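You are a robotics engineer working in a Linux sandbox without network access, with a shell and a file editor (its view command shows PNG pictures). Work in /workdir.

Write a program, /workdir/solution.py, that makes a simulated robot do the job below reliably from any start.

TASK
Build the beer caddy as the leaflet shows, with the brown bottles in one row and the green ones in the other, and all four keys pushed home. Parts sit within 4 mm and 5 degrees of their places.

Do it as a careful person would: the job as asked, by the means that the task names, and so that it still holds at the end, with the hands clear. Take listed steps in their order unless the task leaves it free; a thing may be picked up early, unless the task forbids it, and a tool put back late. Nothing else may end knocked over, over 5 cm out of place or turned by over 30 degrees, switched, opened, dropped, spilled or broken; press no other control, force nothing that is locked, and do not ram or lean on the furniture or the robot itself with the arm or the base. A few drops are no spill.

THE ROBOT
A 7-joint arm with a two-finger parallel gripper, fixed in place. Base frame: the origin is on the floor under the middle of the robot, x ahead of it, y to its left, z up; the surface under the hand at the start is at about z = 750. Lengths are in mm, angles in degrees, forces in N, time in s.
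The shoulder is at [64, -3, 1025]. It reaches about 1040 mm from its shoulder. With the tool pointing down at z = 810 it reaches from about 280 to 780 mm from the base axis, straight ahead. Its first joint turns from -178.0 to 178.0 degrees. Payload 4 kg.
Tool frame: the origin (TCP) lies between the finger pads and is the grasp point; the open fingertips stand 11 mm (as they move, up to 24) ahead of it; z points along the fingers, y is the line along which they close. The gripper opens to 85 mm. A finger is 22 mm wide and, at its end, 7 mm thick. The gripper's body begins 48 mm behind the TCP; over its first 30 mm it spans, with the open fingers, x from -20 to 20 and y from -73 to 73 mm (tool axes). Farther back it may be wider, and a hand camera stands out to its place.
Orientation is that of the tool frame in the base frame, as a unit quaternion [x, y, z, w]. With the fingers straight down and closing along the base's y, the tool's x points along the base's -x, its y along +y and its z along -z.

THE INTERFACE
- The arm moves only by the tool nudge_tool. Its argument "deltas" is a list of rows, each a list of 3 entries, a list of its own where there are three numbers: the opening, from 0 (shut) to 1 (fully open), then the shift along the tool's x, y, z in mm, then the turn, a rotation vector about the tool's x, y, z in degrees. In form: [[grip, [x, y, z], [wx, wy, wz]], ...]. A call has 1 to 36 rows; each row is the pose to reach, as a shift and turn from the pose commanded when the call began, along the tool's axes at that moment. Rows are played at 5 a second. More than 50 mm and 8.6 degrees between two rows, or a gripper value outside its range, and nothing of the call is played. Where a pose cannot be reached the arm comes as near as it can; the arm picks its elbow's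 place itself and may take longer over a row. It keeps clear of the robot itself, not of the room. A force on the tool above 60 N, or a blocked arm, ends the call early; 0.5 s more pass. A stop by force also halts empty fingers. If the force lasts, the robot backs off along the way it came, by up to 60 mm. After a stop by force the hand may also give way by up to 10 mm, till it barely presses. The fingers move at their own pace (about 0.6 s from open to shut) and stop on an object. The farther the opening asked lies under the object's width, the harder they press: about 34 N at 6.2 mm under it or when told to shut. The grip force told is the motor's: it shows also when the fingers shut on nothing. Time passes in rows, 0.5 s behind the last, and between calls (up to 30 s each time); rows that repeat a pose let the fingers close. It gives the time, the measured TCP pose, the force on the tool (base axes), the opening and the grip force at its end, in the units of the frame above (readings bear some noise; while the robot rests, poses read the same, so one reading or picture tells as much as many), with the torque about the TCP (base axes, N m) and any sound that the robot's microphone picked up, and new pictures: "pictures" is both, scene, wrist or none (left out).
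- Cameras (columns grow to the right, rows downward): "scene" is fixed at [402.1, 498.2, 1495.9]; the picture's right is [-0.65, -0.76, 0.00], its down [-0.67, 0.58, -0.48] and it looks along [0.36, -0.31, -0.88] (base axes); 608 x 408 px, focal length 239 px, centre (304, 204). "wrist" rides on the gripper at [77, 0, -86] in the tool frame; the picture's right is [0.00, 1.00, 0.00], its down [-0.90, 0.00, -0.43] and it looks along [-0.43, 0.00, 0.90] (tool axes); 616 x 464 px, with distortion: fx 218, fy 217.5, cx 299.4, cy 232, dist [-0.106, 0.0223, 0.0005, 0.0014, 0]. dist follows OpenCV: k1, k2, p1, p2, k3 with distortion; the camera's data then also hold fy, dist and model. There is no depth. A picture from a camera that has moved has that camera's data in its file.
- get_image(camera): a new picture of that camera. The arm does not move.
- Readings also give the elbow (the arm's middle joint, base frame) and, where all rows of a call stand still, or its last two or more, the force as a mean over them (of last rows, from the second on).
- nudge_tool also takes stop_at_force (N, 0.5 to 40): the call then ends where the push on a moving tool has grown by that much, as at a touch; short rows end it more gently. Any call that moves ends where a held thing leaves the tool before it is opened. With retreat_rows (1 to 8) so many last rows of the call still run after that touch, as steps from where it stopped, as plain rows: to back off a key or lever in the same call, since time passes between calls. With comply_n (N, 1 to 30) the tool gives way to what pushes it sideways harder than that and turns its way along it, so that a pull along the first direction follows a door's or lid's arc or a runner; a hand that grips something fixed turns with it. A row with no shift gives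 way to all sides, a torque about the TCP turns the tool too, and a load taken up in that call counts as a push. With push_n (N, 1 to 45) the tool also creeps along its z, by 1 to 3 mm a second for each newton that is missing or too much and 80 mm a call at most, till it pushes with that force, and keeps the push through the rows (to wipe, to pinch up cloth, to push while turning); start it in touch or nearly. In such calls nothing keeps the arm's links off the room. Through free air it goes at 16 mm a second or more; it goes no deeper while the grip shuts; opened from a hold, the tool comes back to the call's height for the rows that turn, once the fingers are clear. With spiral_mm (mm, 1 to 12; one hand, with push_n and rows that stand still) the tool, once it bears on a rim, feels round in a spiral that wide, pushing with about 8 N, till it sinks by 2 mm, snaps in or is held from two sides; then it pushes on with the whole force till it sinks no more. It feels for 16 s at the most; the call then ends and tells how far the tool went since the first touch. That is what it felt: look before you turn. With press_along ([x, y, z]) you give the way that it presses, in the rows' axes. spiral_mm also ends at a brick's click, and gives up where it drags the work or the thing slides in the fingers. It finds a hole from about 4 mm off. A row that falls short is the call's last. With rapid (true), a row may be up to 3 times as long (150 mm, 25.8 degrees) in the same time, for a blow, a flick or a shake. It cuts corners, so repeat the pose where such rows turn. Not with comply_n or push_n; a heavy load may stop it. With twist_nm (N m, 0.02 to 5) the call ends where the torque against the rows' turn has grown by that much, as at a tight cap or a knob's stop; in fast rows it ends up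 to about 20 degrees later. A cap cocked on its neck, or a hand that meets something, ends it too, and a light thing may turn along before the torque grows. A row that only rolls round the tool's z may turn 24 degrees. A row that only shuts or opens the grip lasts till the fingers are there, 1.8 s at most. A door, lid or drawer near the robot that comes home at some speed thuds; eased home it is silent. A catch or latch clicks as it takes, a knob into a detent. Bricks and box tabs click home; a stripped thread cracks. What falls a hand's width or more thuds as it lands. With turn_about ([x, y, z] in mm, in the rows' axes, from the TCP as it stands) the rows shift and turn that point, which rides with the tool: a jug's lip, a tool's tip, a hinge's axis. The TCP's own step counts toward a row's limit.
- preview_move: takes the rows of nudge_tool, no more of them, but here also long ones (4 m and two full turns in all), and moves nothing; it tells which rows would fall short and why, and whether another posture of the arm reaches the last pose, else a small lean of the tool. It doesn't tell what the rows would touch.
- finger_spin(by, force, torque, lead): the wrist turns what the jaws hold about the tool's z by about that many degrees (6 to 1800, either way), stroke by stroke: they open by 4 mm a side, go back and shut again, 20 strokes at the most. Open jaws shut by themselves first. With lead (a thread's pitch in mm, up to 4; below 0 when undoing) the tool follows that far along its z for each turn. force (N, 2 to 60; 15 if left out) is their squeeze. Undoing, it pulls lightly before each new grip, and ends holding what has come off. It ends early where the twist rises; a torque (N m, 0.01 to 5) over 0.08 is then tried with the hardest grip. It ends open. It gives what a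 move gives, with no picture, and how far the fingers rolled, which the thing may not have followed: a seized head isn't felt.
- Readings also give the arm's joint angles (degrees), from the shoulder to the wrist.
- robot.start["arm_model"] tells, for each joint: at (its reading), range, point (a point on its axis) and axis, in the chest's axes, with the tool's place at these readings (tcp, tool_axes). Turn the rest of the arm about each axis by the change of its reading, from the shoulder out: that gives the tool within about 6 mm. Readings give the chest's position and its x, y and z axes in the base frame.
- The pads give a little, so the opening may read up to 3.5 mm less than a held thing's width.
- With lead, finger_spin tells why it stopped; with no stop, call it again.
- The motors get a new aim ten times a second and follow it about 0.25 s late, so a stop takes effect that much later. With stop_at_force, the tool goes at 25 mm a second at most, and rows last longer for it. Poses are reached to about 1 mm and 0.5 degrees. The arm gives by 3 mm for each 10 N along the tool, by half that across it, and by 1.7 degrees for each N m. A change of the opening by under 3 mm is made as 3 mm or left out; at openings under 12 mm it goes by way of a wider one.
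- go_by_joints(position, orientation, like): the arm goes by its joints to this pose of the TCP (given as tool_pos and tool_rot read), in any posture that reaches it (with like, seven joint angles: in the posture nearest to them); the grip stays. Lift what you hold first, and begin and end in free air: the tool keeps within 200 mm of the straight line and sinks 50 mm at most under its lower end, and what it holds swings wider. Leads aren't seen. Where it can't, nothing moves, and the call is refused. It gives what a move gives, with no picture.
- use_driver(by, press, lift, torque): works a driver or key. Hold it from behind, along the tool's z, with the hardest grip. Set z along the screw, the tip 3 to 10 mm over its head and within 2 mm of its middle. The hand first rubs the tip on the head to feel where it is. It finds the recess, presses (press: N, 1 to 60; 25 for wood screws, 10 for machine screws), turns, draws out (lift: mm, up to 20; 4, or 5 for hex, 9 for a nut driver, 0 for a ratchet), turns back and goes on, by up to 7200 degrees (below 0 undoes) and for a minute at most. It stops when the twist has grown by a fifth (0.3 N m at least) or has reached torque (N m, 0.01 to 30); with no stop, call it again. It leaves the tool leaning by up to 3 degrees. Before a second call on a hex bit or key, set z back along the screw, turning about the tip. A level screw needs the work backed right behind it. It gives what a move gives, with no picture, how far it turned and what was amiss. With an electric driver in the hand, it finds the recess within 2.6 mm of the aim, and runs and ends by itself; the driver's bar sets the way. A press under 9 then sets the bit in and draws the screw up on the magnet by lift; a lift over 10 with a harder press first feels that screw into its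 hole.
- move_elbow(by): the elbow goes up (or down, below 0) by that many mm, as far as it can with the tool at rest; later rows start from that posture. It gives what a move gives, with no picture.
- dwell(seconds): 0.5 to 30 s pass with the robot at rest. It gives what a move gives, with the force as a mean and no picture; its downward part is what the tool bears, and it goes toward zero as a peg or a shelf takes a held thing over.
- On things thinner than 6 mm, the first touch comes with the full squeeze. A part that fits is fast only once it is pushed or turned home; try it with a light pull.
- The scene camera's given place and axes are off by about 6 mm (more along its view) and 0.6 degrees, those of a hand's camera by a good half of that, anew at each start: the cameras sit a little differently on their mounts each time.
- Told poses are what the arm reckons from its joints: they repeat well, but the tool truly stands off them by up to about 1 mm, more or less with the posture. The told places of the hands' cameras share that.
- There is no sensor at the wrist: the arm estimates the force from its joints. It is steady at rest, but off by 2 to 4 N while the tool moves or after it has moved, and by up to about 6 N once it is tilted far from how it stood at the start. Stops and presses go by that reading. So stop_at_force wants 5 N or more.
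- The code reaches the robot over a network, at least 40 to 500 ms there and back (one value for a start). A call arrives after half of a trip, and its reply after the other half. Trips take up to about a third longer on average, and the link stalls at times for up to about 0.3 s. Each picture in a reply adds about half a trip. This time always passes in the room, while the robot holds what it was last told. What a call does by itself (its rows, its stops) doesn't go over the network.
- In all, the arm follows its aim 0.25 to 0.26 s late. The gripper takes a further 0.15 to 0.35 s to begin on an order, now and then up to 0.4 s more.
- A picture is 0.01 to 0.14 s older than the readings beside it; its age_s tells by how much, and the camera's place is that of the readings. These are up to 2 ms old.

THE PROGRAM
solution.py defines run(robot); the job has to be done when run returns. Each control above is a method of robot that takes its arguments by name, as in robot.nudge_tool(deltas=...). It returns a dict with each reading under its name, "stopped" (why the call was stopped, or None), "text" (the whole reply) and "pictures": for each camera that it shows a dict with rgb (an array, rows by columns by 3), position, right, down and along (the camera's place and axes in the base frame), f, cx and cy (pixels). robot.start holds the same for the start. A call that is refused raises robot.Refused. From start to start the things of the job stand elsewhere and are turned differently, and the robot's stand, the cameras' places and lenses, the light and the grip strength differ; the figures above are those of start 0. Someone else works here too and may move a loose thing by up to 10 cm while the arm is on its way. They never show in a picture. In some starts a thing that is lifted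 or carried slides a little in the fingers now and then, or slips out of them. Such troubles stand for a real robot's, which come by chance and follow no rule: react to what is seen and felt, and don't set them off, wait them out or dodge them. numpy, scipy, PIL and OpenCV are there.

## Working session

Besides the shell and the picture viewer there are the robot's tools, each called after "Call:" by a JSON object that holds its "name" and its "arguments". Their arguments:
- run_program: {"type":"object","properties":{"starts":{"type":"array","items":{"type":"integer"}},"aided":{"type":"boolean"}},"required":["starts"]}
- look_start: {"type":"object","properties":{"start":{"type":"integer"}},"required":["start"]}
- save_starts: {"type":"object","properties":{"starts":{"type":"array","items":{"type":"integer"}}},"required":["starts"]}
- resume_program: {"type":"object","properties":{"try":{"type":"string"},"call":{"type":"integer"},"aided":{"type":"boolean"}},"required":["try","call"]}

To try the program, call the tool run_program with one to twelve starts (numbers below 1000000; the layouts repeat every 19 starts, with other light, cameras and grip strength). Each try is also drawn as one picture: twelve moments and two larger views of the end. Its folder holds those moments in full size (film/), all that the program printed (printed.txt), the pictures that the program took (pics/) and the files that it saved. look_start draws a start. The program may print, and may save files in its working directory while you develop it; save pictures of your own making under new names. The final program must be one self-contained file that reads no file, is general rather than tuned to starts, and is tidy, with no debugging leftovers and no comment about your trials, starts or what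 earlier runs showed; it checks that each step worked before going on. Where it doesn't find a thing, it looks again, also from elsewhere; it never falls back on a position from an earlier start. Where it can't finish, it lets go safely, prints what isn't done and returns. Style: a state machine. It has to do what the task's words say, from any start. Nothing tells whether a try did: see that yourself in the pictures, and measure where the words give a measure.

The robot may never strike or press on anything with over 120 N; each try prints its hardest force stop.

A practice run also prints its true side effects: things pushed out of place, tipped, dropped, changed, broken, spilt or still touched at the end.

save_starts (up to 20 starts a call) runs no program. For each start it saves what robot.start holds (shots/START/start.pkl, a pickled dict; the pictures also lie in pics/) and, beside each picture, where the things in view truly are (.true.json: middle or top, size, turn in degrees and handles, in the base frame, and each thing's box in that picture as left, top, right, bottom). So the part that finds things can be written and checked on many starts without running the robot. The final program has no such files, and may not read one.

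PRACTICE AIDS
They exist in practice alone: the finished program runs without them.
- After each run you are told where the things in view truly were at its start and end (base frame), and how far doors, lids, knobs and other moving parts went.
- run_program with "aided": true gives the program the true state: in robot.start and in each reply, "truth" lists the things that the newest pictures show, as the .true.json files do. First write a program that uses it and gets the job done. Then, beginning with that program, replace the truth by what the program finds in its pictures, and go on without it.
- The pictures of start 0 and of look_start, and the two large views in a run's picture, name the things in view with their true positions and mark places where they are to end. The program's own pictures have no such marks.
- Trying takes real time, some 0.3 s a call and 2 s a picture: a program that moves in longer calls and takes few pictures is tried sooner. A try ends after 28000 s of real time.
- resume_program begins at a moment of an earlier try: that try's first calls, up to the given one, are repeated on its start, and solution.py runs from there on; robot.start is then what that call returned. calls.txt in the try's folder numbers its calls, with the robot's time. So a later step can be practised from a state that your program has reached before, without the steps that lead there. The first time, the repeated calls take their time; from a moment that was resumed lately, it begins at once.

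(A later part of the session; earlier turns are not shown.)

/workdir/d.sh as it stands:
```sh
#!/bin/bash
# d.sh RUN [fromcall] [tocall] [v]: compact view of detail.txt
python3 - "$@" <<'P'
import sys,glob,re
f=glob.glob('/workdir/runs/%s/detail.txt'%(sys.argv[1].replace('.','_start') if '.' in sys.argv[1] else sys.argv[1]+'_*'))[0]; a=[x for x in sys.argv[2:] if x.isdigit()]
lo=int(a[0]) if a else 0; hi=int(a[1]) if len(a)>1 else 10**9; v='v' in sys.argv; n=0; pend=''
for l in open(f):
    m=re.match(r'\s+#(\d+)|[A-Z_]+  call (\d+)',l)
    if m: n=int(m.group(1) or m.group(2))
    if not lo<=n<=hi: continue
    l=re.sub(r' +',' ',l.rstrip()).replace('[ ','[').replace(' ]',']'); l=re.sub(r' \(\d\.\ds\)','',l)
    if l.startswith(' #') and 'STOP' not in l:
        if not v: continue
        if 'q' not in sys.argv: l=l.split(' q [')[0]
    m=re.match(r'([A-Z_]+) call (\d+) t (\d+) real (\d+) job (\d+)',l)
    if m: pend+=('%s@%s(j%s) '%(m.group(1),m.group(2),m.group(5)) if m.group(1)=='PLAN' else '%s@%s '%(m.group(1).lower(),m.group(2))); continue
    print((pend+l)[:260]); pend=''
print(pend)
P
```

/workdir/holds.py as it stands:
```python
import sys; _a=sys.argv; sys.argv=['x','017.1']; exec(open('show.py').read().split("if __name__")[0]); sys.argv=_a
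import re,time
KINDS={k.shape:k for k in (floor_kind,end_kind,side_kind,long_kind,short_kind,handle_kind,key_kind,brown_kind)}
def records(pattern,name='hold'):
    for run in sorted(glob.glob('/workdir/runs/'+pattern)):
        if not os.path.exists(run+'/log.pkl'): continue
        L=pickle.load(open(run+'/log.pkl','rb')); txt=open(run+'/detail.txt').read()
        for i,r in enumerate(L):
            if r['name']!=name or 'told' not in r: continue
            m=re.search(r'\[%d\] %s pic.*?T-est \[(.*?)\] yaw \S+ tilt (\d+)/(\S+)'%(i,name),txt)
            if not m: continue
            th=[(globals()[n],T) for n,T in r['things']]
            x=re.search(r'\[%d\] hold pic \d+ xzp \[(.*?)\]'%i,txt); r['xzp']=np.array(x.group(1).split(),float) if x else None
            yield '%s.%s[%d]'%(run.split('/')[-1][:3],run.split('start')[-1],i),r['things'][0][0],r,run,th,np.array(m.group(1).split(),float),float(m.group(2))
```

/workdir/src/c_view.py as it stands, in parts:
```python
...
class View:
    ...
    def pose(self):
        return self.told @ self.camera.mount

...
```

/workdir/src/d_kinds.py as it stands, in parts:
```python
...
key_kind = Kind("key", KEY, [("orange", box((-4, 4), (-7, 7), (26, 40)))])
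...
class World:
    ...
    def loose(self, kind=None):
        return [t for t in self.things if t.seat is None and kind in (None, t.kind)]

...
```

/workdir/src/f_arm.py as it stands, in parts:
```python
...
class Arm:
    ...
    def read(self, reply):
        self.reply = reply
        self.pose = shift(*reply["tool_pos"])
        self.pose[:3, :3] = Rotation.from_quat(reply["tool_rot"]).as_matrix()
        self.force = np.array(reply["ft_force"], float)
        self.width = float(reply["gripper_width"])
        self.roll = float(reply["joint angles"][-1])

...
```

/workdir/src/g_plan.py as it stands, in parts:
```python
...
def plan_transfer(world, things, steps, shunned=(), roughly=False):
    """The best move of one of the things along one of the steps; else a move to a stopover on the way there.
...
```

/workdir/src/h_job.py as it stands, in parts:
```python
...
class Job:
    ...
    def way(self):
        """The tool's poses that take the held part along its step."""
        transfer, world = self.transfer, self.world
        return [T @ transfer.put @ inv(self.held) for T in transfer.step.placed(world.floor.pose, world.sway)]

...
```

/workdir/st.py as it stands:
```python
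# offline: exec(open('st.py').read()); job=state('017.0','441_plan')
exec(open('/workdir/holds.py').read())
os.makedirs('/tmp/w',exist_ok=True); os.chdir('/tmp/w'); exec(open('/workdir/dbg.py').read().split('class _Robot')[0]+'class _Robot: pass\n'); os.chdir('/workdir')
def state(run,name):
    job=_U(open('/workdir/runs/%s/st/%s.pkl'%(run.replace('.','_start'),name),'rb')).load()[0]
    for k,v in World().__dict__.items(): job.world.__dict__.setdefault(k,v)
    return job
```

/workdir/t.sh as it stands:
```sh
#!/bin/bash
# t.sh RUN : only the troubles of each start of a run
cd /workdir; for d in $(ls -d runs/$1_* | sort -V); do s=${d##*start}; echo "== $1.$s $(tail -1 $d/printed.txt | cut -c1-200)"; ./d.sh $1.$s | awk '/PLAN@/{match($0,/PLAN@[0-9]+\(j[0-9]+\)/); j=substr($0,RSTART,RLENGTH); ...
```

```bash
cd /workdir; grep -c "follow_slide\|push_end\|lift_elbow\|Sighting" solution.py; (timeout 500 python3 t19.py 1 1 2>&1 | cut -c1-140) & (timeout 500 python3 t19.py 0 4 7 2>&1 | cut -c1-140 > /tmp/o2); wait; cat /tmp/o2
```

```text
11
== 1 site (420, 10, 90) 5s
   -1 set down the floor tilt 0 g 0 lean 0 0 plan 0.2s 18 rows 0.1s | 33 rows 0.1s -> 0 [420.  11.]
   0 end tilt 0 g 0 lean 0 0 plan 0.0s 57 rows 0.2s | 43 rows 0.1s -> 0 [102.   0.]
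   1 end tilt 0 g 0 lean 0 0 plan 0.0s 36 rows 0.1s | 38 rows 0.1s -> 0 [-102.    0.]
   2 floor key tilt 0 g 8 lean 25 25 plan 1.6s 19 rows 0.1s | 34 rows 0.1s -> 0 [115.   0.]
   3 set down the key tilt 0 g 6 lean 15 15 plan 12.1s 16 rows 0.1s | 48 rows 0.1s -> 0 [330. 575.]
   3 floor key tilt 0 g 8 lean 25 25 plan 0.9s 3 rows 0.1s | 35 rows 0.1s -> 0 [-115.    0.]
   4 side tilt 0 g 0 lean 0 0 plan 0.2s 28 rows 0.1s | 30 rows 0.1s -> 0 [ 0. 68.]
   5 side tilt 0 g 0 lean 0 0 plan 0.0s 33 rows 0.1s | 23 rows 0.1s -> 0 [  0. -68.]
   6 long divider tilt 0 g 7 lean 0 0 plan 0.1s 33 rows 0.1s | 20 rows 0.1s -> 0 [0. 0.]
   7 short divider tilt 0 g 0 lean 0 2 plan 0.1s 35 rows 0.1s | 19 rows 0.1s -> 2 [34.  0.]
   8 short divider tilt 0 g 0 lean 0 2 plan 0.0s 31 rows 0.1s | 18 rows 0.1s -> 2 [-34.   0.]
   9 brown bottle tilt 0 g 0 lean 0 0 plan 0.3s 38 rows 0.1s | 19 rows 0.1s -> 0 [66. 33.]
   10 brown bottle tilt 0 g 0 lean 0 0 plan 0.2s 15 rows 0.1s | 38 rows 1.6s -> 0 [-66.  33.]
   11 brown bottle tilt 0 g 2 lean 12 12 plan 0.3s 20 rows 0.1s | 22 rows 0.0s -> 0 [ 0. 33.]
   12 green bottle tilt 0 g 0 lean 0 0 plan 0.4s 32 rows 0.1s | 27 rows 0.1s -> 0 [ 66. -33.]
   13 green bottle tilt 0 g 2 lean 12 12 plan 0.3s 17 rows 0.1s | 33 rows 0.1s -> 0 [-66. -33.]
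   14 green bottle tilt 0 g 2 lean 12 12 plan 0.3s 23 rows 0.1s | 27 rows 0.1s -> 0 [  0. -33.]
   15 handle tilt 0 g 0 lean 0 0 plan 0.1s 20 rows 0.1s | 30 rows 0.1s -> 0 [0. 0.]
   16 handle key tilt 0 g 4 lean 15 15 plan 0.8s 42 rows 0.1s | 18 rows 0.1s -> 0 [115.   0.]
   17 set down the key tilt 90 g 25 lean 19 70 plan 8.2s 27 rows 0.1s | 35 rows 0.2s -> 0 [580. 125.]
   17 handle key tilt 0 g 0 lean 0 0 plan 0.3s 23 rows 0.3s | 36 rows 0.1s -> 0 [-115.    0.]
== 4 site (420, -90, 90) 8s
   3 set down the key tilt 0 g 132 lean 15 15 plan 5.8s 18 rows 0.2s | 23 rows 0.2s -> 0 [605.   0.]
== 7 site (495, -42, 90) 2s
   clear brown bottle [450.58 157.22 853.5 ]
   -1 set down the brown bottle tilt 0 g 0 lean 0 0 plan 0.2s 12 rows 0.1s | 26 rows 0.1s -> 0 [430. 500.]
   2 set down the key tilt 0 g 126 lean 0 0 plan 13.2s 42 rows 0.1s | 54 rows 0.1s -> 0 [680.  25.]
   3 set down the key tilt 90 g 167 lean 19 70 plan 11.5s 31 rows 0.1s | 38 rows 0.1s -> 0 [ 480. -575.]
   16 set down the key tilt 90 g 88 lean 14 14 plan 3.7s 13 rows 0.1s | 34 rows 0.1s -> 90 [362. 563.]
   16 handle key tilt 90 g 16 lean 49 40 plan 0.4s 12 rows 0.1s | 28 rows 0.1s -> 0 [115.   0.]
   17 handle key NO PLAN 0s []
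```

```bash
cd /workdir; cat > t24.py <<'E'
exec(open('st.py').read())
job=state('017.0','624_plan'); w=job.world; t0=time.time()
tr=plan_transfer(w,w.loose(key_kind),job.jobs[job.done]); print(tr and (tr.step.title,key_kind.grasps.index(tr.grasp),tr.step.way[-1][:3,3],tr.thing.pose@tr.take@tr.grasp.hold),time.time()-t0)
E
python3 t24.py
```

```text
('set down the key', 33, array([ 380., -475.,  750.]), array([[  0.9,   0.2,  -0.3, 466.4],
       [  0.2,  -1. ,  -0.1, 289.2],
       [ -0.3,  -0. ,  -0.9, 790.7],
       [  0. ,   0. ,   0. ,   1. ]])) 4.414697170257568
```

Call:
{"name": "run_program", "arguments": {"starts": [1,2,4,6], "aided": true}}

```text
start 1: the program ran to its end; ended at 2689 s after 1179 calls; force stops 0; side effects: none; picture: runs/018_start1/film.png
truly, at the start (base frame, mm): caddy floor middle [518.0, -25.0, 763.0], turned -30.0 degrees; caddy end middle [488.0, -414.0, 892.0], turned -85.0 degrees; caddy side middle [480.0, -327.0, 798.0], turned 5.0 degrees; short divider middle [390.0, -201.0, 788.0], turned -85.0 degrees; caddy end middle [484.0, -370.0, 892.0], turned -85.0 degrees; caddy side middle [477.0, -283.0, 798.0], turned 5.0 degrees; short divider middle [549.0, -188.0, 788.0], turned -85.0 degrees; long divider middle [473.0, -239.0, 790.0], turned 5.0 degrees; caddy handle middle [502.0, 276.0, 778.0], turned -1.0 degrees; wedge key middle [573.0, 316.0, 780.0], turned 153.0 degrees; wedge key middle [335.0, 255.0, 772.0], turned 88.0 degrees; wedge key middle [572.0, 163.0, 757.0], turned -53.0 degrees; wedge key middle [621.0, 170.0, 772.0], turned -37.0 degrees; amber ale bottle middle [407.0, 338.0, 853.0], turned -73.0 degrees; amber ale bottle middle [503.0, 345.0, 853.0], turned -91.0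 degrees; amber ale bottle middle [639.0, 344.0, 853.0], turned 72.0 degrees
truly, at the end (base frame, mm): caddy floor middle [424.0, 74.0, 763.0], turned 89.0 degrees; caddy end middle [426.0, 177.0, 884.0], turned 89.0 degrees; caddy side middle [491.0, 73.0, 825.0], turned 89.0 degrees; short divider middle [424.0, 108.0, 806.0], turned -91.0 degrees; caddy end middle [421.0, -26.0, 884.0], turned 89.0 degrees; caddy side middle [356.0, 76.0, 825.0], turned -91.0 degrees; short divider middle [423.0, 42.0, 806.0], turned -92.0 degrees; caddy handle middle [423.0, 13.0, 993.0], turned -93.0 degrees; wedge key middle [573.0, 316.0, 780.0], turned 153.0 degrees; wedge key middle [421.0, -42.0, 776.0], turned -91.0 degrees; amber ale bottle middle [455.0, 8.0, 871.0], turned 76.0 degrees; amber ale bottle middle [457.0, 142.0, 871.0], turned -152.0 degrees; amber ale bottle middle [457.0, 75.0, 871.0], turned 40.0 degrees; pale ale bottle middle [388.0, 10.0, 871.0], turned -167.0 degrees; pale ale bottle middle [392.0, 141.0, 871.0], turned 32.0 degrees; pale ale bottle middle [390.0, 75.0, 871.0], turned -140.0 degrees
Trouble: the arm was stopped on its way
Trouble: the arm was stopped on its way
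Trouble: the handle has slid in the fingers
Trouble: the handle has slid in the fingers
Trouble: the handle has slid in the fingers
Trouble: the handle has slid in the fingers
Trouble: the arm was stopped on its way
Trouble: the part is stuck
Trouble: the part is stuck
Trouble: the handle has slid in the fingers
Trouble: no way to take a handle
Trouble: the part is stuck
Trouble: the caddy is not where it was
Trouble: the caddy is not where it was
Trouble: the caddy is not where it was
Trouble: the caddy is not where it was
Trouble: the caddy is not where it was
Trouble: the caddy is not where it was
Trouble: the caddy is not where it was
Trouble: the caddy is not where it was
Trouble: the caddy is not where it was
Trouble: the caddy is not where it was
Trouble: the caddy is not where it was
Trouble: the caddy is not where it was
Trouble: the caddy is not where it was
Not done: handle key, handle key
END job 16 calls 1179 t 2689 real 3236

start 2: the program ran to its end; ended at 2297 s after 966 calls; force stops 0; side effects: none; picture: runs/018_start2/film.png
truly, at the start (base frame, mm): caddy floor middle [513.0, -92.0, 763.0], turned 36.0 degrees; caddy end middle [506.0, -487.0, 892.0], turned -88.0 degrees; caddy side middle [502.0, -399.0, 798.0], turned 2.0 degrees; short divider middle [418.0, -270.0, 788.0], turned -88.0 degrees; caddy end middle [504.0, -443.0, 892.0], turned -88.0 degrees; caddy side middle [501.0, -355.0, 798.0], turned 2.0 degrees; short divider middle [578.0, -265.0, 788.0], turned -88.0 degrees; long divider middle [499.0, -311.0, 790.0], turned 2.0 degrees; caddy handle middle [480.0, 221.0, 778.0], turned 0.0 degrees; wedge key middle [564.0, 116.0, 761.0], turned 20.0 degrees; wedge key middle [398.0, 186.0, 780.0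], turned 94.0 degrees; wedge key middle [520.0, 167.0, 782.0], turned -90.0 degrees; wedge key middle [637.0, 116.0, 772.0], turned 5.0 degrees; amber ale bottle middle [375.0, 290.0, 853.0], turned -90.0 degrees; amber ale bottle middle [480.0, 290.0, 853.0], turned -90.0 degrees; amber ale bottle middle [762.0, 296.0, 777.0], turned 84.0 degrees
truly, at the end (base frame, mm): caddy floor middle [444.0, -51.0, 763.0], turned -90.0 degrees; caddy end middle [444.0, -153.0, 884.0], turned -90.0 degrees; caddy side middle [511.0, -50.0, 825.0], turned 90.0 degrees; caddy end middle [443.0, 51.0, 884.0], turned -90.0 degrees; caddy side middle [376.0, -51.0, 825.0], turned 90.0 degrees; caddy handle middle [443.0, -51.0, 996.0], turned 90.0 degrees; wedge key middle [444.0, -166.0, 1004.0], turned 90.0 degrees; wedge key middle [443.0, 65.0, 1004.0], turned -90.0 degrees; wedge key middle [444.0, -167.0, 776.0], turned -90.0 degrees; amber ale bottle middle [411.0, -116.0, 871.0], turned 90.0 degrees; amber ale bottle middle [410.0, 15.0, 871.0], turned -89.0 degrees; amber ale bottle middle [411.0, -50.0, 871.0], turned 107.0 degrees; pale ale bottle middle [475.0, 18.0, 871.0], turned 33.0 degrees; pale ale bottle middle [476.0, -118.0, 871.0], turned 75.0 degrees; pale ale bottle middle [476.0, -49.0, 871.0], turned -27.0 degrees
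Trouble: the brown bottle is not where it was
Trouble: the brown bottle has slid in the fingers
Trouble: the arm was stopped on its way
Trouble: the handle has slid in the fingers
Trouble: the handle has slid in the fingers
Trouble: the handle has slid in the fingers
Trouble: the handle has slid in the fingers
Trouble: the hand touched something
Trouble: the key has slid in the fingers
Trouble: the arm was stopped on its way
END job 18 calls 966 t 2297 real 2738

start 4: the program ran to its end; ended at 1805 s after 837 calls; force stops 0; side effects: none; picture: runs/018_start4/film.png
truly, at the start (base frame, mm): caddy floor middle [527.0, -99.0, 763.0], turned 92.0 degrees; caddy end middle [481.0, -526.0, 892.0], turned -88.0 degrees; caddy side middle [479.0, -438.0, 798.0], turned 2.0 degrees; short divider middle [395.0, -308.0, 788.0], turned -88.0 degrees; caddy end middle [480.0, -482.0, 892.0], turned -88.0 degrees; caddy side middle [478.0, -394.0, 798.0], turned 2.0 degrees; short divider middle [555.0, -304.0, 788.0], turned -88.0 degrees; long divider middle [476.0, -350.0, 790.0], turned 2.0 degrees; caddy handle middle [473.0, 183.0, 778.0], turned 0.0 degrees; wedge key middle [353.0, 129.0, 782.0], turned -90.0 degrees; wedge key middle [550.0, 248.0, 780.0], turned -172.0 degrees; wedge key middle [395.0, 103.0, 780.0], turned 107.0 degrees; wedge key middle [659.0, 149.0, 772.0], turned -94.0 degrees; amber ale bottle middle [328.0, 256.0, 853.0], turned 160.0 degrees; amber ale bottle middle [473.0, 252.0, 853.0], turned -90.0 degrees; amber ale bottle middle [551.0, 110.0, 853.0], turned -54.0 degrees
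truly, at the end (base frame, mm): caddy floor middle [419.0, -161.0, 763.0], turned 90.0 degrees; caddy end middle [419.0, -263.0, 884.0], turned -90.0 degrees; caddy side middle [487.0, -161.0, 825.0], turned 90.0 degrees; caddy end middle [420.0, -60.0, 884.0], turned -90.0 degrees; caddy side middle [352.0, -161.0, 825.0], turned 90.0 degrees; long divider middle [419.0, -161.0, 803.0], turned 90.0 degrees; caddy handle middle [474.0, 184.0, 778.0], turned 1.0 degrees; wedge key middle [353.0, 130.0, 782.0], turned -90.0 degrees; wedge key middle [550.0, 250.0, 780.0], turned -172.0 degrees; wedge key middle [419.0, -277.0, 776.0], turned 90.0 degrees; wedge key middle [420.0, -44.0, 776.0], turned 90.0 degrees; amber ale bottle middle [386.0, -161.0, 871.0], turned 126.0 degrees; amber ale bottle middle [386.0, -229.0, 871.0], turned 105.0 degrees; amber ale bottle middle [388.0, -94.0, 871.0], turned -25.0 degrees; pale ale bottle middle [451.0, -226.0, 871.0], turned 165.0 degrees; pale ale bottle middle [453.0, -95.0, 871.0], turned -91.0 degrees
Trouble: the hand touched something
Trouble: the handle has slid in the fingers
Trouble: the handle has slid in the fingers
Trouble: the handle has slid in the fingers
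Trouble: the handle has slid in the fingers
Trouble: the part is stuck
Trouble: the part is stuck
Trouble: the caddy is not to be seen
Trouble: the caddy is not to be seen
Trouble: the caddy is not to be seen
Trouble: the caddy is not to be seen
Trouble: the caddy is not to be seen
Trouble: the caddy is not to be seen
Not done: handle, handle key, handle key
END job 15 calls 837 t 1805 real 2216

start 6: the program ran to its end; ended at 1771 s after 725 calls; force stops 0; side effects: none; picture: runs/018_start6/film.png
truly, at the start (base frame, mm): caddy floor middle [416.0, -146.0, 763.0], turned 29.0 degrees; caddy end middle [506.0, -536.0, 892.0], turned -89.0 degrees; caddy side middle [504.0, -448.0, 798.0], turned 1.0 degrees; short divider middle [421.0, -318.0, 788.0], turned -89.0 degrees; caddy end middle [505.0, -492.0, 892.0], turned -89.0 degrees; caddy side middle [503.0, -404.0, 798.0], turned 1.0 degrees; short divider middle [581.0, -314.0, 788.0], turned -89.0 degrees; long divider middle [502.0, -360.0, 790.0], turned 1.0 degrees; caddy handle middle [480.0, 171.0, 778.0], turned 0.0 degrees; wedge key middle [351.0, 84.0, 772.0], turned 0.0 degrees; wedge key middle [426.0, 247.0, 780.0], turned 154.0 degrees; wedge key middle [469.0, 91.0, 780.0], turned -31.0 degrees; wedge key middle [662.0, 175.0, 772.0], turned 98.0 degrees; amber ale bottle middle [375.0, 240.0, 853.0], turned -90.0 degrees; amber ale bottle middle [480.0, 240.0, 853.0], turned -90.0 degrees; amber ale bottle middle [615.0, 239.0, 853.0], turned 176.0 degrees
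truly, at the end (base frame, mm): caddy floor middle [470.0, -98.0, 763.0], turned -90.0 degrees; caddy end middle [469.0, -200.0, 884.0], turned -90.0 degrees; caddy side middle [537.0, -98.0, 825.0], turned -90.0 degrees; caddy end middle [470.0, 5.0, 884.0], turned -90.0 degrees; caddy side middle [402.0, -98.0, 825.0], turned 90.0 degrees; caddy handle middle [470.0, -98.0, 996.0], turned 90.0 degrees; wedge key middle [470.0, -214.0, 1004.0], turned -90.0 degrees; wedge key middle [470.0, 18.0, 1004.0], turned -90.0 degrees; wedge key middle [469.0, -214.0, 776.0], turned 90.0 degrees; wedge key middle [470.0, 18.0, 776.0], turned -90.0 degrees; amber ale bottle middle [437.0, -162.0, 871.0], turned 105.0 degrees; amber ale bottle middle [438.0, -30.0, 871.0], turned 90.0 degrees; amber ale bottle middle [436.0, -98.0, 871.0], turned -94.0 degrees; pale ale bottle middle [503.0, -33.0, 871.0], turned 60.0 degrees; pale ale bottle middle [503.0, -164.0, 871.0], turned -173.0 degrees; pale ale bottle middle [501.0, -97.0, 871.0], turned 131.0 degrees
Trouble: the handle has slid in the fingers
Trouble: the handle has slid in the fingers
Trouble: the handle has slid in the fingers
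Trouble: the handle has slid in the fingers
Trouble: the part does not go in
END job 18 calls 725 t 1770 real 2176
```

```bash
cd /workdir && wc -l src/*.py && ./t.sh 018
```

```text
   225 src/a_geom.py
    96 src/b_parts.py
   231 src/c_view.py
   139 src/d_kinds.py
   419 src/e_find.py
   140 src/f_arm.py
   406 src/g_plan.py
   433 src/h_job.py
  2089 total
== 018.1 END job 16 calls 1179 t 2689 real 3236
PLAN@26(j0) set down the floor: floor at [517.8 -24.8 763.] tilt 0 g0 -> [420. 10.8 750
     align@36  [8] slide pic 37 SLID [0.4 -1.6 -3.2] sh 0.84 n 127 T-est [-0.5 -1.6 -7.5] yaw -0.2 tilt 0/3.3
      UNEXPECTED caddy floor [419.0, 12.0, 774.0] yaw 90.0 tilt 3 off 7
PLAN@80(j1) end: end at [488.1 -414.7 892.] tilt 0 g0 -> [-102. 0. 0.]
     carry@87  [26] slide pic 90 SLID [0.3 3.5 -0.4] sh 0.89 n 174 T-est [-0. -0.1 0.8] yaw -0.4 tilt 1/0.5
PLAN@114(j2) floor key: key at [620.8 170.2 772.] tilt 0 g8 -> [115.4 0. 4.]
     carry@125  [41] slide pic 128 SLID [1. 0.7 1.] sh 0.90 n 49 T-est [-1.3 0.1 -1.] yaw 0.1 tilt 1/1.2
PLAN@141(j3) set down the key: key at [335.7 255. 772.] tilt 0 g6 -> [330. 575. 750.]
     carry@153  [49] slide pic 156 SLID [-2. 2. 2.2] sh 0.96 n 49 T-est [3.4 0.3 1.6] yaw -0.0 tilt 1/2.1
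     align@159  UNEXPECTED wedge key [333.0, 573.0, 792.0] yaw -30.0 tilt 2 off 4
PLAN@167(j3) floor key: key at [329.6 575.3 772.] tilt 0 g8 -> [-115.4 0. 4.]
     carry@178  [56] slide pic 181 SLID [-0.2 0.8 -2.4] sh 0.94 n 50 T-est [1.3 -0.2 0.4] yaw 0.0 tilt 1/2.2
     align@184  [58] slide pic 185 SLID [0.2 0.7 0.1] sh 0.90 n 50 T-est [0.9 -0.6 0.5] yaw 0.1 tilt 3/0.1
PLAN@258(j7) short divider: short divider at [549.9 -188.9 788.] tilt 0 g0 -> [34. 0. 36
     carry@265  [81] slide pic 267 SLID [-0.6 -0.3 2.2] sh 0.98 n 68 T-est [-0.1 0. -1.2] yaw 0.2 tilt 2/2.4
PLAN@304(j9) brown bottle: brown bottle at [407.8 337. 853.5] tilt 0 g0 -> [65.6 33. 26.
     carry@311  [95] slide pic 313 SLID [-0.5 -0.6 0.2] sh 0.86 n 87 T-est [0.2 -0.1 -0.1] yaw - tilt 0/0.1
PLAN@328(j10) brown bottle: brown bottle at [503.6 343.6 853.5] tilt 0 g0 -> [-65.6 33. 2
     carry@335  #336 STOP {'out of reach, approached as far as the arm can': 'row 12 (row 12: joint 6 at its end (1 is at the shoulder); short by 9.0 mm an
     TROUBLE the arm was stopped on its way
     recover@336  #337 STOP {'out of reach, approached as far as the arm can': 'row 3 (row 3: joint 6 at its end (1 is at the shoulder); short by 6.0 mm an
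     carry@337  #338 STOP {'out of reach, approached as far as the arm can': 'row 2 (row 2: joint 6 at its end (1 is at the shoulder); short by 9.0 mm and 
     TROUBLE the arm was stopped on its way
     recover@338  #339 STOP {'out of reach, approached as far as the arm can': 'row 4 (row 4: joint 6 at its end (1 is at the shoulder); short by 6.0 mm an
     carry@339  UNEXPECTED amber ale bottle [505.0, 344.0, 910.0] yaw -91.0 tilt 1 off 4
== 018.2 END job 18 calls 966 t 2297 real 2738
PLAN@26(j0) set down the floor: floor at [512.3 -90.4 763.] tilt 0 g0 -> [445. -51. 750
     carry@33  [7] slide pic 35 SLID [-0.1 -1. 1.6] sh 0.95 n 115 T-est [-0.9 -0.5 -0.3] yaw -0.3 tilt 1/1.5
     align@38  UNEXPECTED caddy floor [446.0, -52.0, 772.0] yaw -90.0 tilt 4 off 9
      [9] slide pic 39 SLID [-0.7 -0. 4.5] sh 0.89 n 115 T-est [0.1 -0.8 0.6] yaw 0.3 tilt 4/4.6
      [11] slide pic 41 SLID [-0. -0.3 0.5] sh 0.95 n 115 T-est [-1.1 0. 0.7] yaw 0.3 tilt 0/0.8
PLAN@47(j0) end: end at [504.1 -442.1 892.] tilt 0 g16 -> [102. 0. 0.]
     carry@54  UNEXPECTED caddy end [438.0, 116.0, 940.0] yaw -90.0 tilt 4 off 9
      [15] slide pic 56 SLID [-0.6 8.7 -3.5] sh 0.97 n 182 T-est [-1. 0.7 1.9] yaw -0.2 tilt 4/3.4
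PLAN@78(j1) end: end at [505.8 -486.1 892.] tilt 0 g4 -> [-102. 0. 0.]
     carry@85  [27] slide pic 87 SLID [-1. 1.2 0.9] sh 0.95 n 174 T-est [-0.5 0.4 0.5] yaw 0.1 tilt 1/0.9
PLAN@109(j2) set down the key: key at [636.2 117.7 772.] tilt 0 g2 -> [330. 550. 750.]
     carry@120  [40] slide pic 122 SLID [0.2 0.7 0.] sh 0.79 n 42 T-est [-1.2 -0.5 1.1] yaw -0.0 tilt 1/0.3
PLAN@132(j2) floor key: key at [330.8 549.8 772.] tilt 0 g8 -> [115.4 0. 4.]
     carry@144  [47] slide pic 147 SLID [0.6 0.1 -1.] sh 0.94 n 48 T-est [-0.3 -0.8 0.5] yaw 0.5 tilt 1/1.1
PLAN@160(j3) set down the key: key at [519.1 168.9 782.] tilt 0 g2 -> [330. 550. 750.]
     carry@171  [55] slide pic 173 SLID [-1.9 0.5 5.1] sh 1.00 n 17 T-est [-2.5 -0.5 0.9] yaw -0.2 tilt 0/5.0
      [56] slide pic 175 SLID [-0.8 -0. 1.2] sh 1.00 n 17 T-est [-2.5 -0.9 0.3] yaw -0.1 tilt 5/1.2
PLAN@185(j3) floor key: key at [329.9 550.2 772.] tilt 0 g8 -> [-115.4 0. 4.]
     inspect@185  UNEXPECTED wedge key [334.0, 548.0, 772.0] yaw -31.0 tilt 0 off 5
     carry@196  [63] slide pic 199 SLID [-1. 0.7 0.5] sh 0.83 n 48 T-est [1.7 -0.2 0.4] yaw 0.4 tilt 1/0.6
PLAN@256(j6) long divider: long divider at [499.1 -310.2 790.5] tilt 0 g7 -> [0. 0. 21.]
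     carry@263  [82] slide pic 265 SLID [-0.3 0.3 0.9] sh 0.87 n 81 T-est [1. -0.7 -0.2] yaw 0.0 tilt 0/1.0
      [83] slide pic 267 SLID [0.7 0.2 -0.8] sh 0.90 n 81 T-est [0.7 -0.9 0.4] yaw 0.5 tilt 1/0.9
PLAN@320(j9) brown bottle: brown bottle at [478.9 291.2 853.5] tilt 0 g0 -> [65.6 33. 26
     carry@327  [102] slide pic 329 SLID [-0.9 0.3 1.3] sh 0.90 n 73 T-est [-2.1 -0.4 0.1] yaw - tilt 2/1.2
== 018.4 END job 15 calls 837 t 1805 real 2216
PLAN@43(j0) end: end at [479.2 -481.4 892.] tilt 0 g16 -> [102. 0. 0.]
     carry@50  [12] slide pic 53 SLID [0.2 0.6 -1.4] sh 0.99 n 175 T-est [-0.8 -0.8 0.7] yaw -0.1 tilt 1/1.2
PLAN@75(j1) end: end at [480.3 -525.4 892.] tilt 0 g3 -> [-102. 0. 0.]
     carry@83  [24] slide pic 85 SLID [0.4 0.8 -0.2] sh 0.79 n 217 T-est [0.3 0.4 -0.2] yaw -0.5 tilt 0/0.4
     align@88  [26] slide pic 89 SLID [-0.4 -0.8 -0.] sh 0.80 n 217 T-est [0.2 0.5 -0.] yaw -0.5 tilt 0/0.3
PLAN@107(j2) floor key: key at [658.4 149.5 772.] tilt 0 g8 -> [115.4 0. 4.]
     carry@120  [37] slide pic 123 SLID [1.8 1.6 -1.3] sh 0.96 n 49 T-est [0.6 -0.2 0.1] yaw -0.1 tilt 1/1.4
     align@126  [39] slide pic 127 SLID [-1.1 0.7 1.2] sh 1.00 n 49 T-est [0.2 0.3 1.1] yaw -0.1 tilt 1/1.3
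PLAN@138(j3) set down the key: key at [395. 103.5 780.] tilt 0 g132 -> [605. 0. 750.]
     align@152  [48] slide pic 153 SLID [-0.1 -0.6 -0.2] sh 1.00 n 37 T-est [-0.4 -0.5 -0.1] yaw -0.1 tilt 1/0.5
PLAN@159(j3) floor key: key at [605.3 0.2 772.] tilt 0 g8 -> [-115.4 0. 4.]
     align@173  [54] slide pic 174 SLID [0.1 -0.2 0.5] sh 0.79 n 49 T-est [-0.1 0.5 -0.] yaw -0.4 tilt 0/0.8
PLAN@183(j4) side: side at [477. -393.5 798.] tilt 0 g0 -> [0. 67.5 35.]
     carry@190  [59] slide pic 192 SLID [0.5 2.3 -2.1] sh 0.90 n 72 T-est [-1.1 0.5 5.3] yaw 0.6 tilt 0/2.2
      UNEXPECTED caddy side [329.0, -89.0, 944.0] yaw 90.0 tilt 2 off 5
     align@195  UNEXPECTED caddy side [350.0, -89.0, 918.0] yaw 90.0 tilt 2 off 5
PLAN@207(j5) side: side at [478.1 -437.4 798.] tilt 0 g0 -> [0. -67.5 35.]
     carry@215  [66] slide pic 217 SLID [-0.6 0.5 2.5] sh 0.80 n 69 T-est [-0.3 -0.1 -2.2] yaw -0.0 tilt 0/2.4
      [67] slide pic 219 SLID [1. 1.8 -3.9] sh 0.94 n 69 T-est [-1.2 0. 3.9] yaw 0.4 tilt 3/4.1
      UNEXPECTED caddy side [509.0, -90.0, 943.0] yaw 89.0 tilt 1 off 4
     align@222  UNEXPECTED caddy side [487.0, -90.0, 918.0] yaw 89.0 tilt 1 off 5
PLAN@234(j6) long divider: long divider at [475.8 -349.5 790.5] tilt 0 g7 -> [0. 0. 21.]
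     carry@241  [74] slide pic 243 SLID [-0.2 0.4 1.9] sh 0.90 n 113 T-est [-0.4 0.1 -0.4] yaw -0.2 tilt 0/1.9
PLAN@281(j8) short divider: short divider at [394.7 -307.5 788.] tilt 0 g0 -> [-34. 0. 3
     align@291  [89] slide pic 292 SLID [-1.2 0.4 4.1] sh 1.00 n 95 T-est [-0.2 -0.9 -1.4] yaw 0.3 tilt 5/4.7
== 018.6 END job 18 calls 725 t 1770 real 2176
PLAN@26(j0) set down the floor: floor at [415.3 -145.2 763.] tilt 0 g0 -> [470. -101.2 
     carry@33  [7] slide pic 35 SLID [-0.1 -1.2 -0.4] sh 0.73 n 136 T-est [-0.5 -0.9 -1.6] yaw -0.3 tilt 0/0.6
     align@38  [9] slide pic 39 SLID [-0. -0.3 0.6] sh 0.95 n 136 T-est [-0.3 -1.2 -1.3] yaw 0.2 tilt 0/0.5
PLAN@105(j2) floor key: key at [661.9 176. 772.] tilt 0 g8 -> [115.4 0. 4.]
     carry@118  [36] slide pic 121 SLID [0.4 0.7 -0.4] sh 0.69 n 48 T-est [2.2 0.4 1.] yaw 0.1 tilt 0/0.7
     align@124  [38] slide pic 125 SLID [1. -0.7 -1.4] sh 0.88 n 48 T-est [1.8 -0.9 0.5] yaw 0.1 tilt 0/1.4
PLAN@143(j3) floor key: key at [468.6 91.5 779.5] tilt 1 g8 -> [-115.4 0. 4.]
     inspect@143  UNEXPECTED caddy end [470.0, -205.0, 884.0] yaw -90.0 tilt 0 off 4
     carry@154  [44] slide pic 157 SLID [-0.7 -0.8 1.2] sh 0.94 n 34 T-est [-2.3 -0.2 -0.2] yaw 1.3 tilt 0/1.2
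      [45] slide pic 159 SLID [-0. 0.1 -0.4] sh 0.91 n 34 T-est [-1.2 -0.3 -0.5] yaw 1.2 tilt 1/0.2
PLAN@172(j4) side: side at [503.3 -403.9 798.] tilt 0 g0 -> [0. 67.5 35.]
     carry@179  [52] slide pic 181 SLID [0. 0.3 -0.] sh 0.81 n 73 T-est [-0.4 -0.6 0.6] yaw 0.3 tilt 0/0.0
PLAN@196(j5) side: side at [504.3 -447.8 798.] tilt 0 g0 -> [0. -67.5 35.]
     carry@203  [59] slide pic 205 SLID [-0.7 3.5 2.9] sh 0.66 n 70 T-est [0.5 -1. 0.6] yaw 0.1 tilt 0/2.7
PLAN@221(j6) long divider: long divider at [502.3 -359.9 790.5] tilt 0 g7 -> [0. 0. 21.]
     carry@228  [66] slide pic 230 SLID [-0.2 -0.3 -0.1] sh 0.86 n 83 T-est [-0.9 -0.6 0.3] yaw 0.3 tilt 0/0.4
      [67] slide pic 232 SLID [-0.4 -0.5 0.4] sh 0.99 n 83 T-est [-0.7 -2. -1.] yaw 0.1 tilt 0/0.2
      [68] slide pic 234 SLID [0.2 0.4 -0.5] sh 0.97 n 83 T-est [-1.7 -1.6 0.2] yaw 0.1 tilt 1/0.6
PLAN@289(j9) brown bottle: brown bottle at [479.6 240.4 853.5] tilt 0 g0 -> [65.6 33. 26
     carry@296  [87] slide pic 298 SLID [-0.2 1.3 0.5] sh 0.83 n 82 T-est [-0.2 0.6 1.2] yaw - tilt 0/0.4
     align@301  [89] slide pic 302 SLID [0.2 -0.5 -0.7] sh 0.70 n 82 T-est [-1. 1.3 0.9] yaw - tilt 1/0.9
PLAN@313(j10) brown bottle: brown bottle at [374.9 240.6 853.5] tilt 0 g0 -> [-65.6 33. 2
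     carry@320  [94] slide pic 324 SLID [1. 0.7 0.4] sh 0.86 n 78 T-est [0.7 1. 0.] yaw - tilt 0/0.6
      [95] slide pic 326 SLID [-0.2 -0.5 -0.] sh 0.86 n 78 T-est [0.8 0.5 0.1] yaw - tilt 0/0.3
PLAN@345(j11) brown bottle: brown bottle at [614.7 239.8 853.5] tilt 0 g0 -> [0. 33. 26.]Traceback (most recent call last):
  File "<stdin>", line 14, in <module>
BrokenPipeError: [Errno 32] Broken pipe
```

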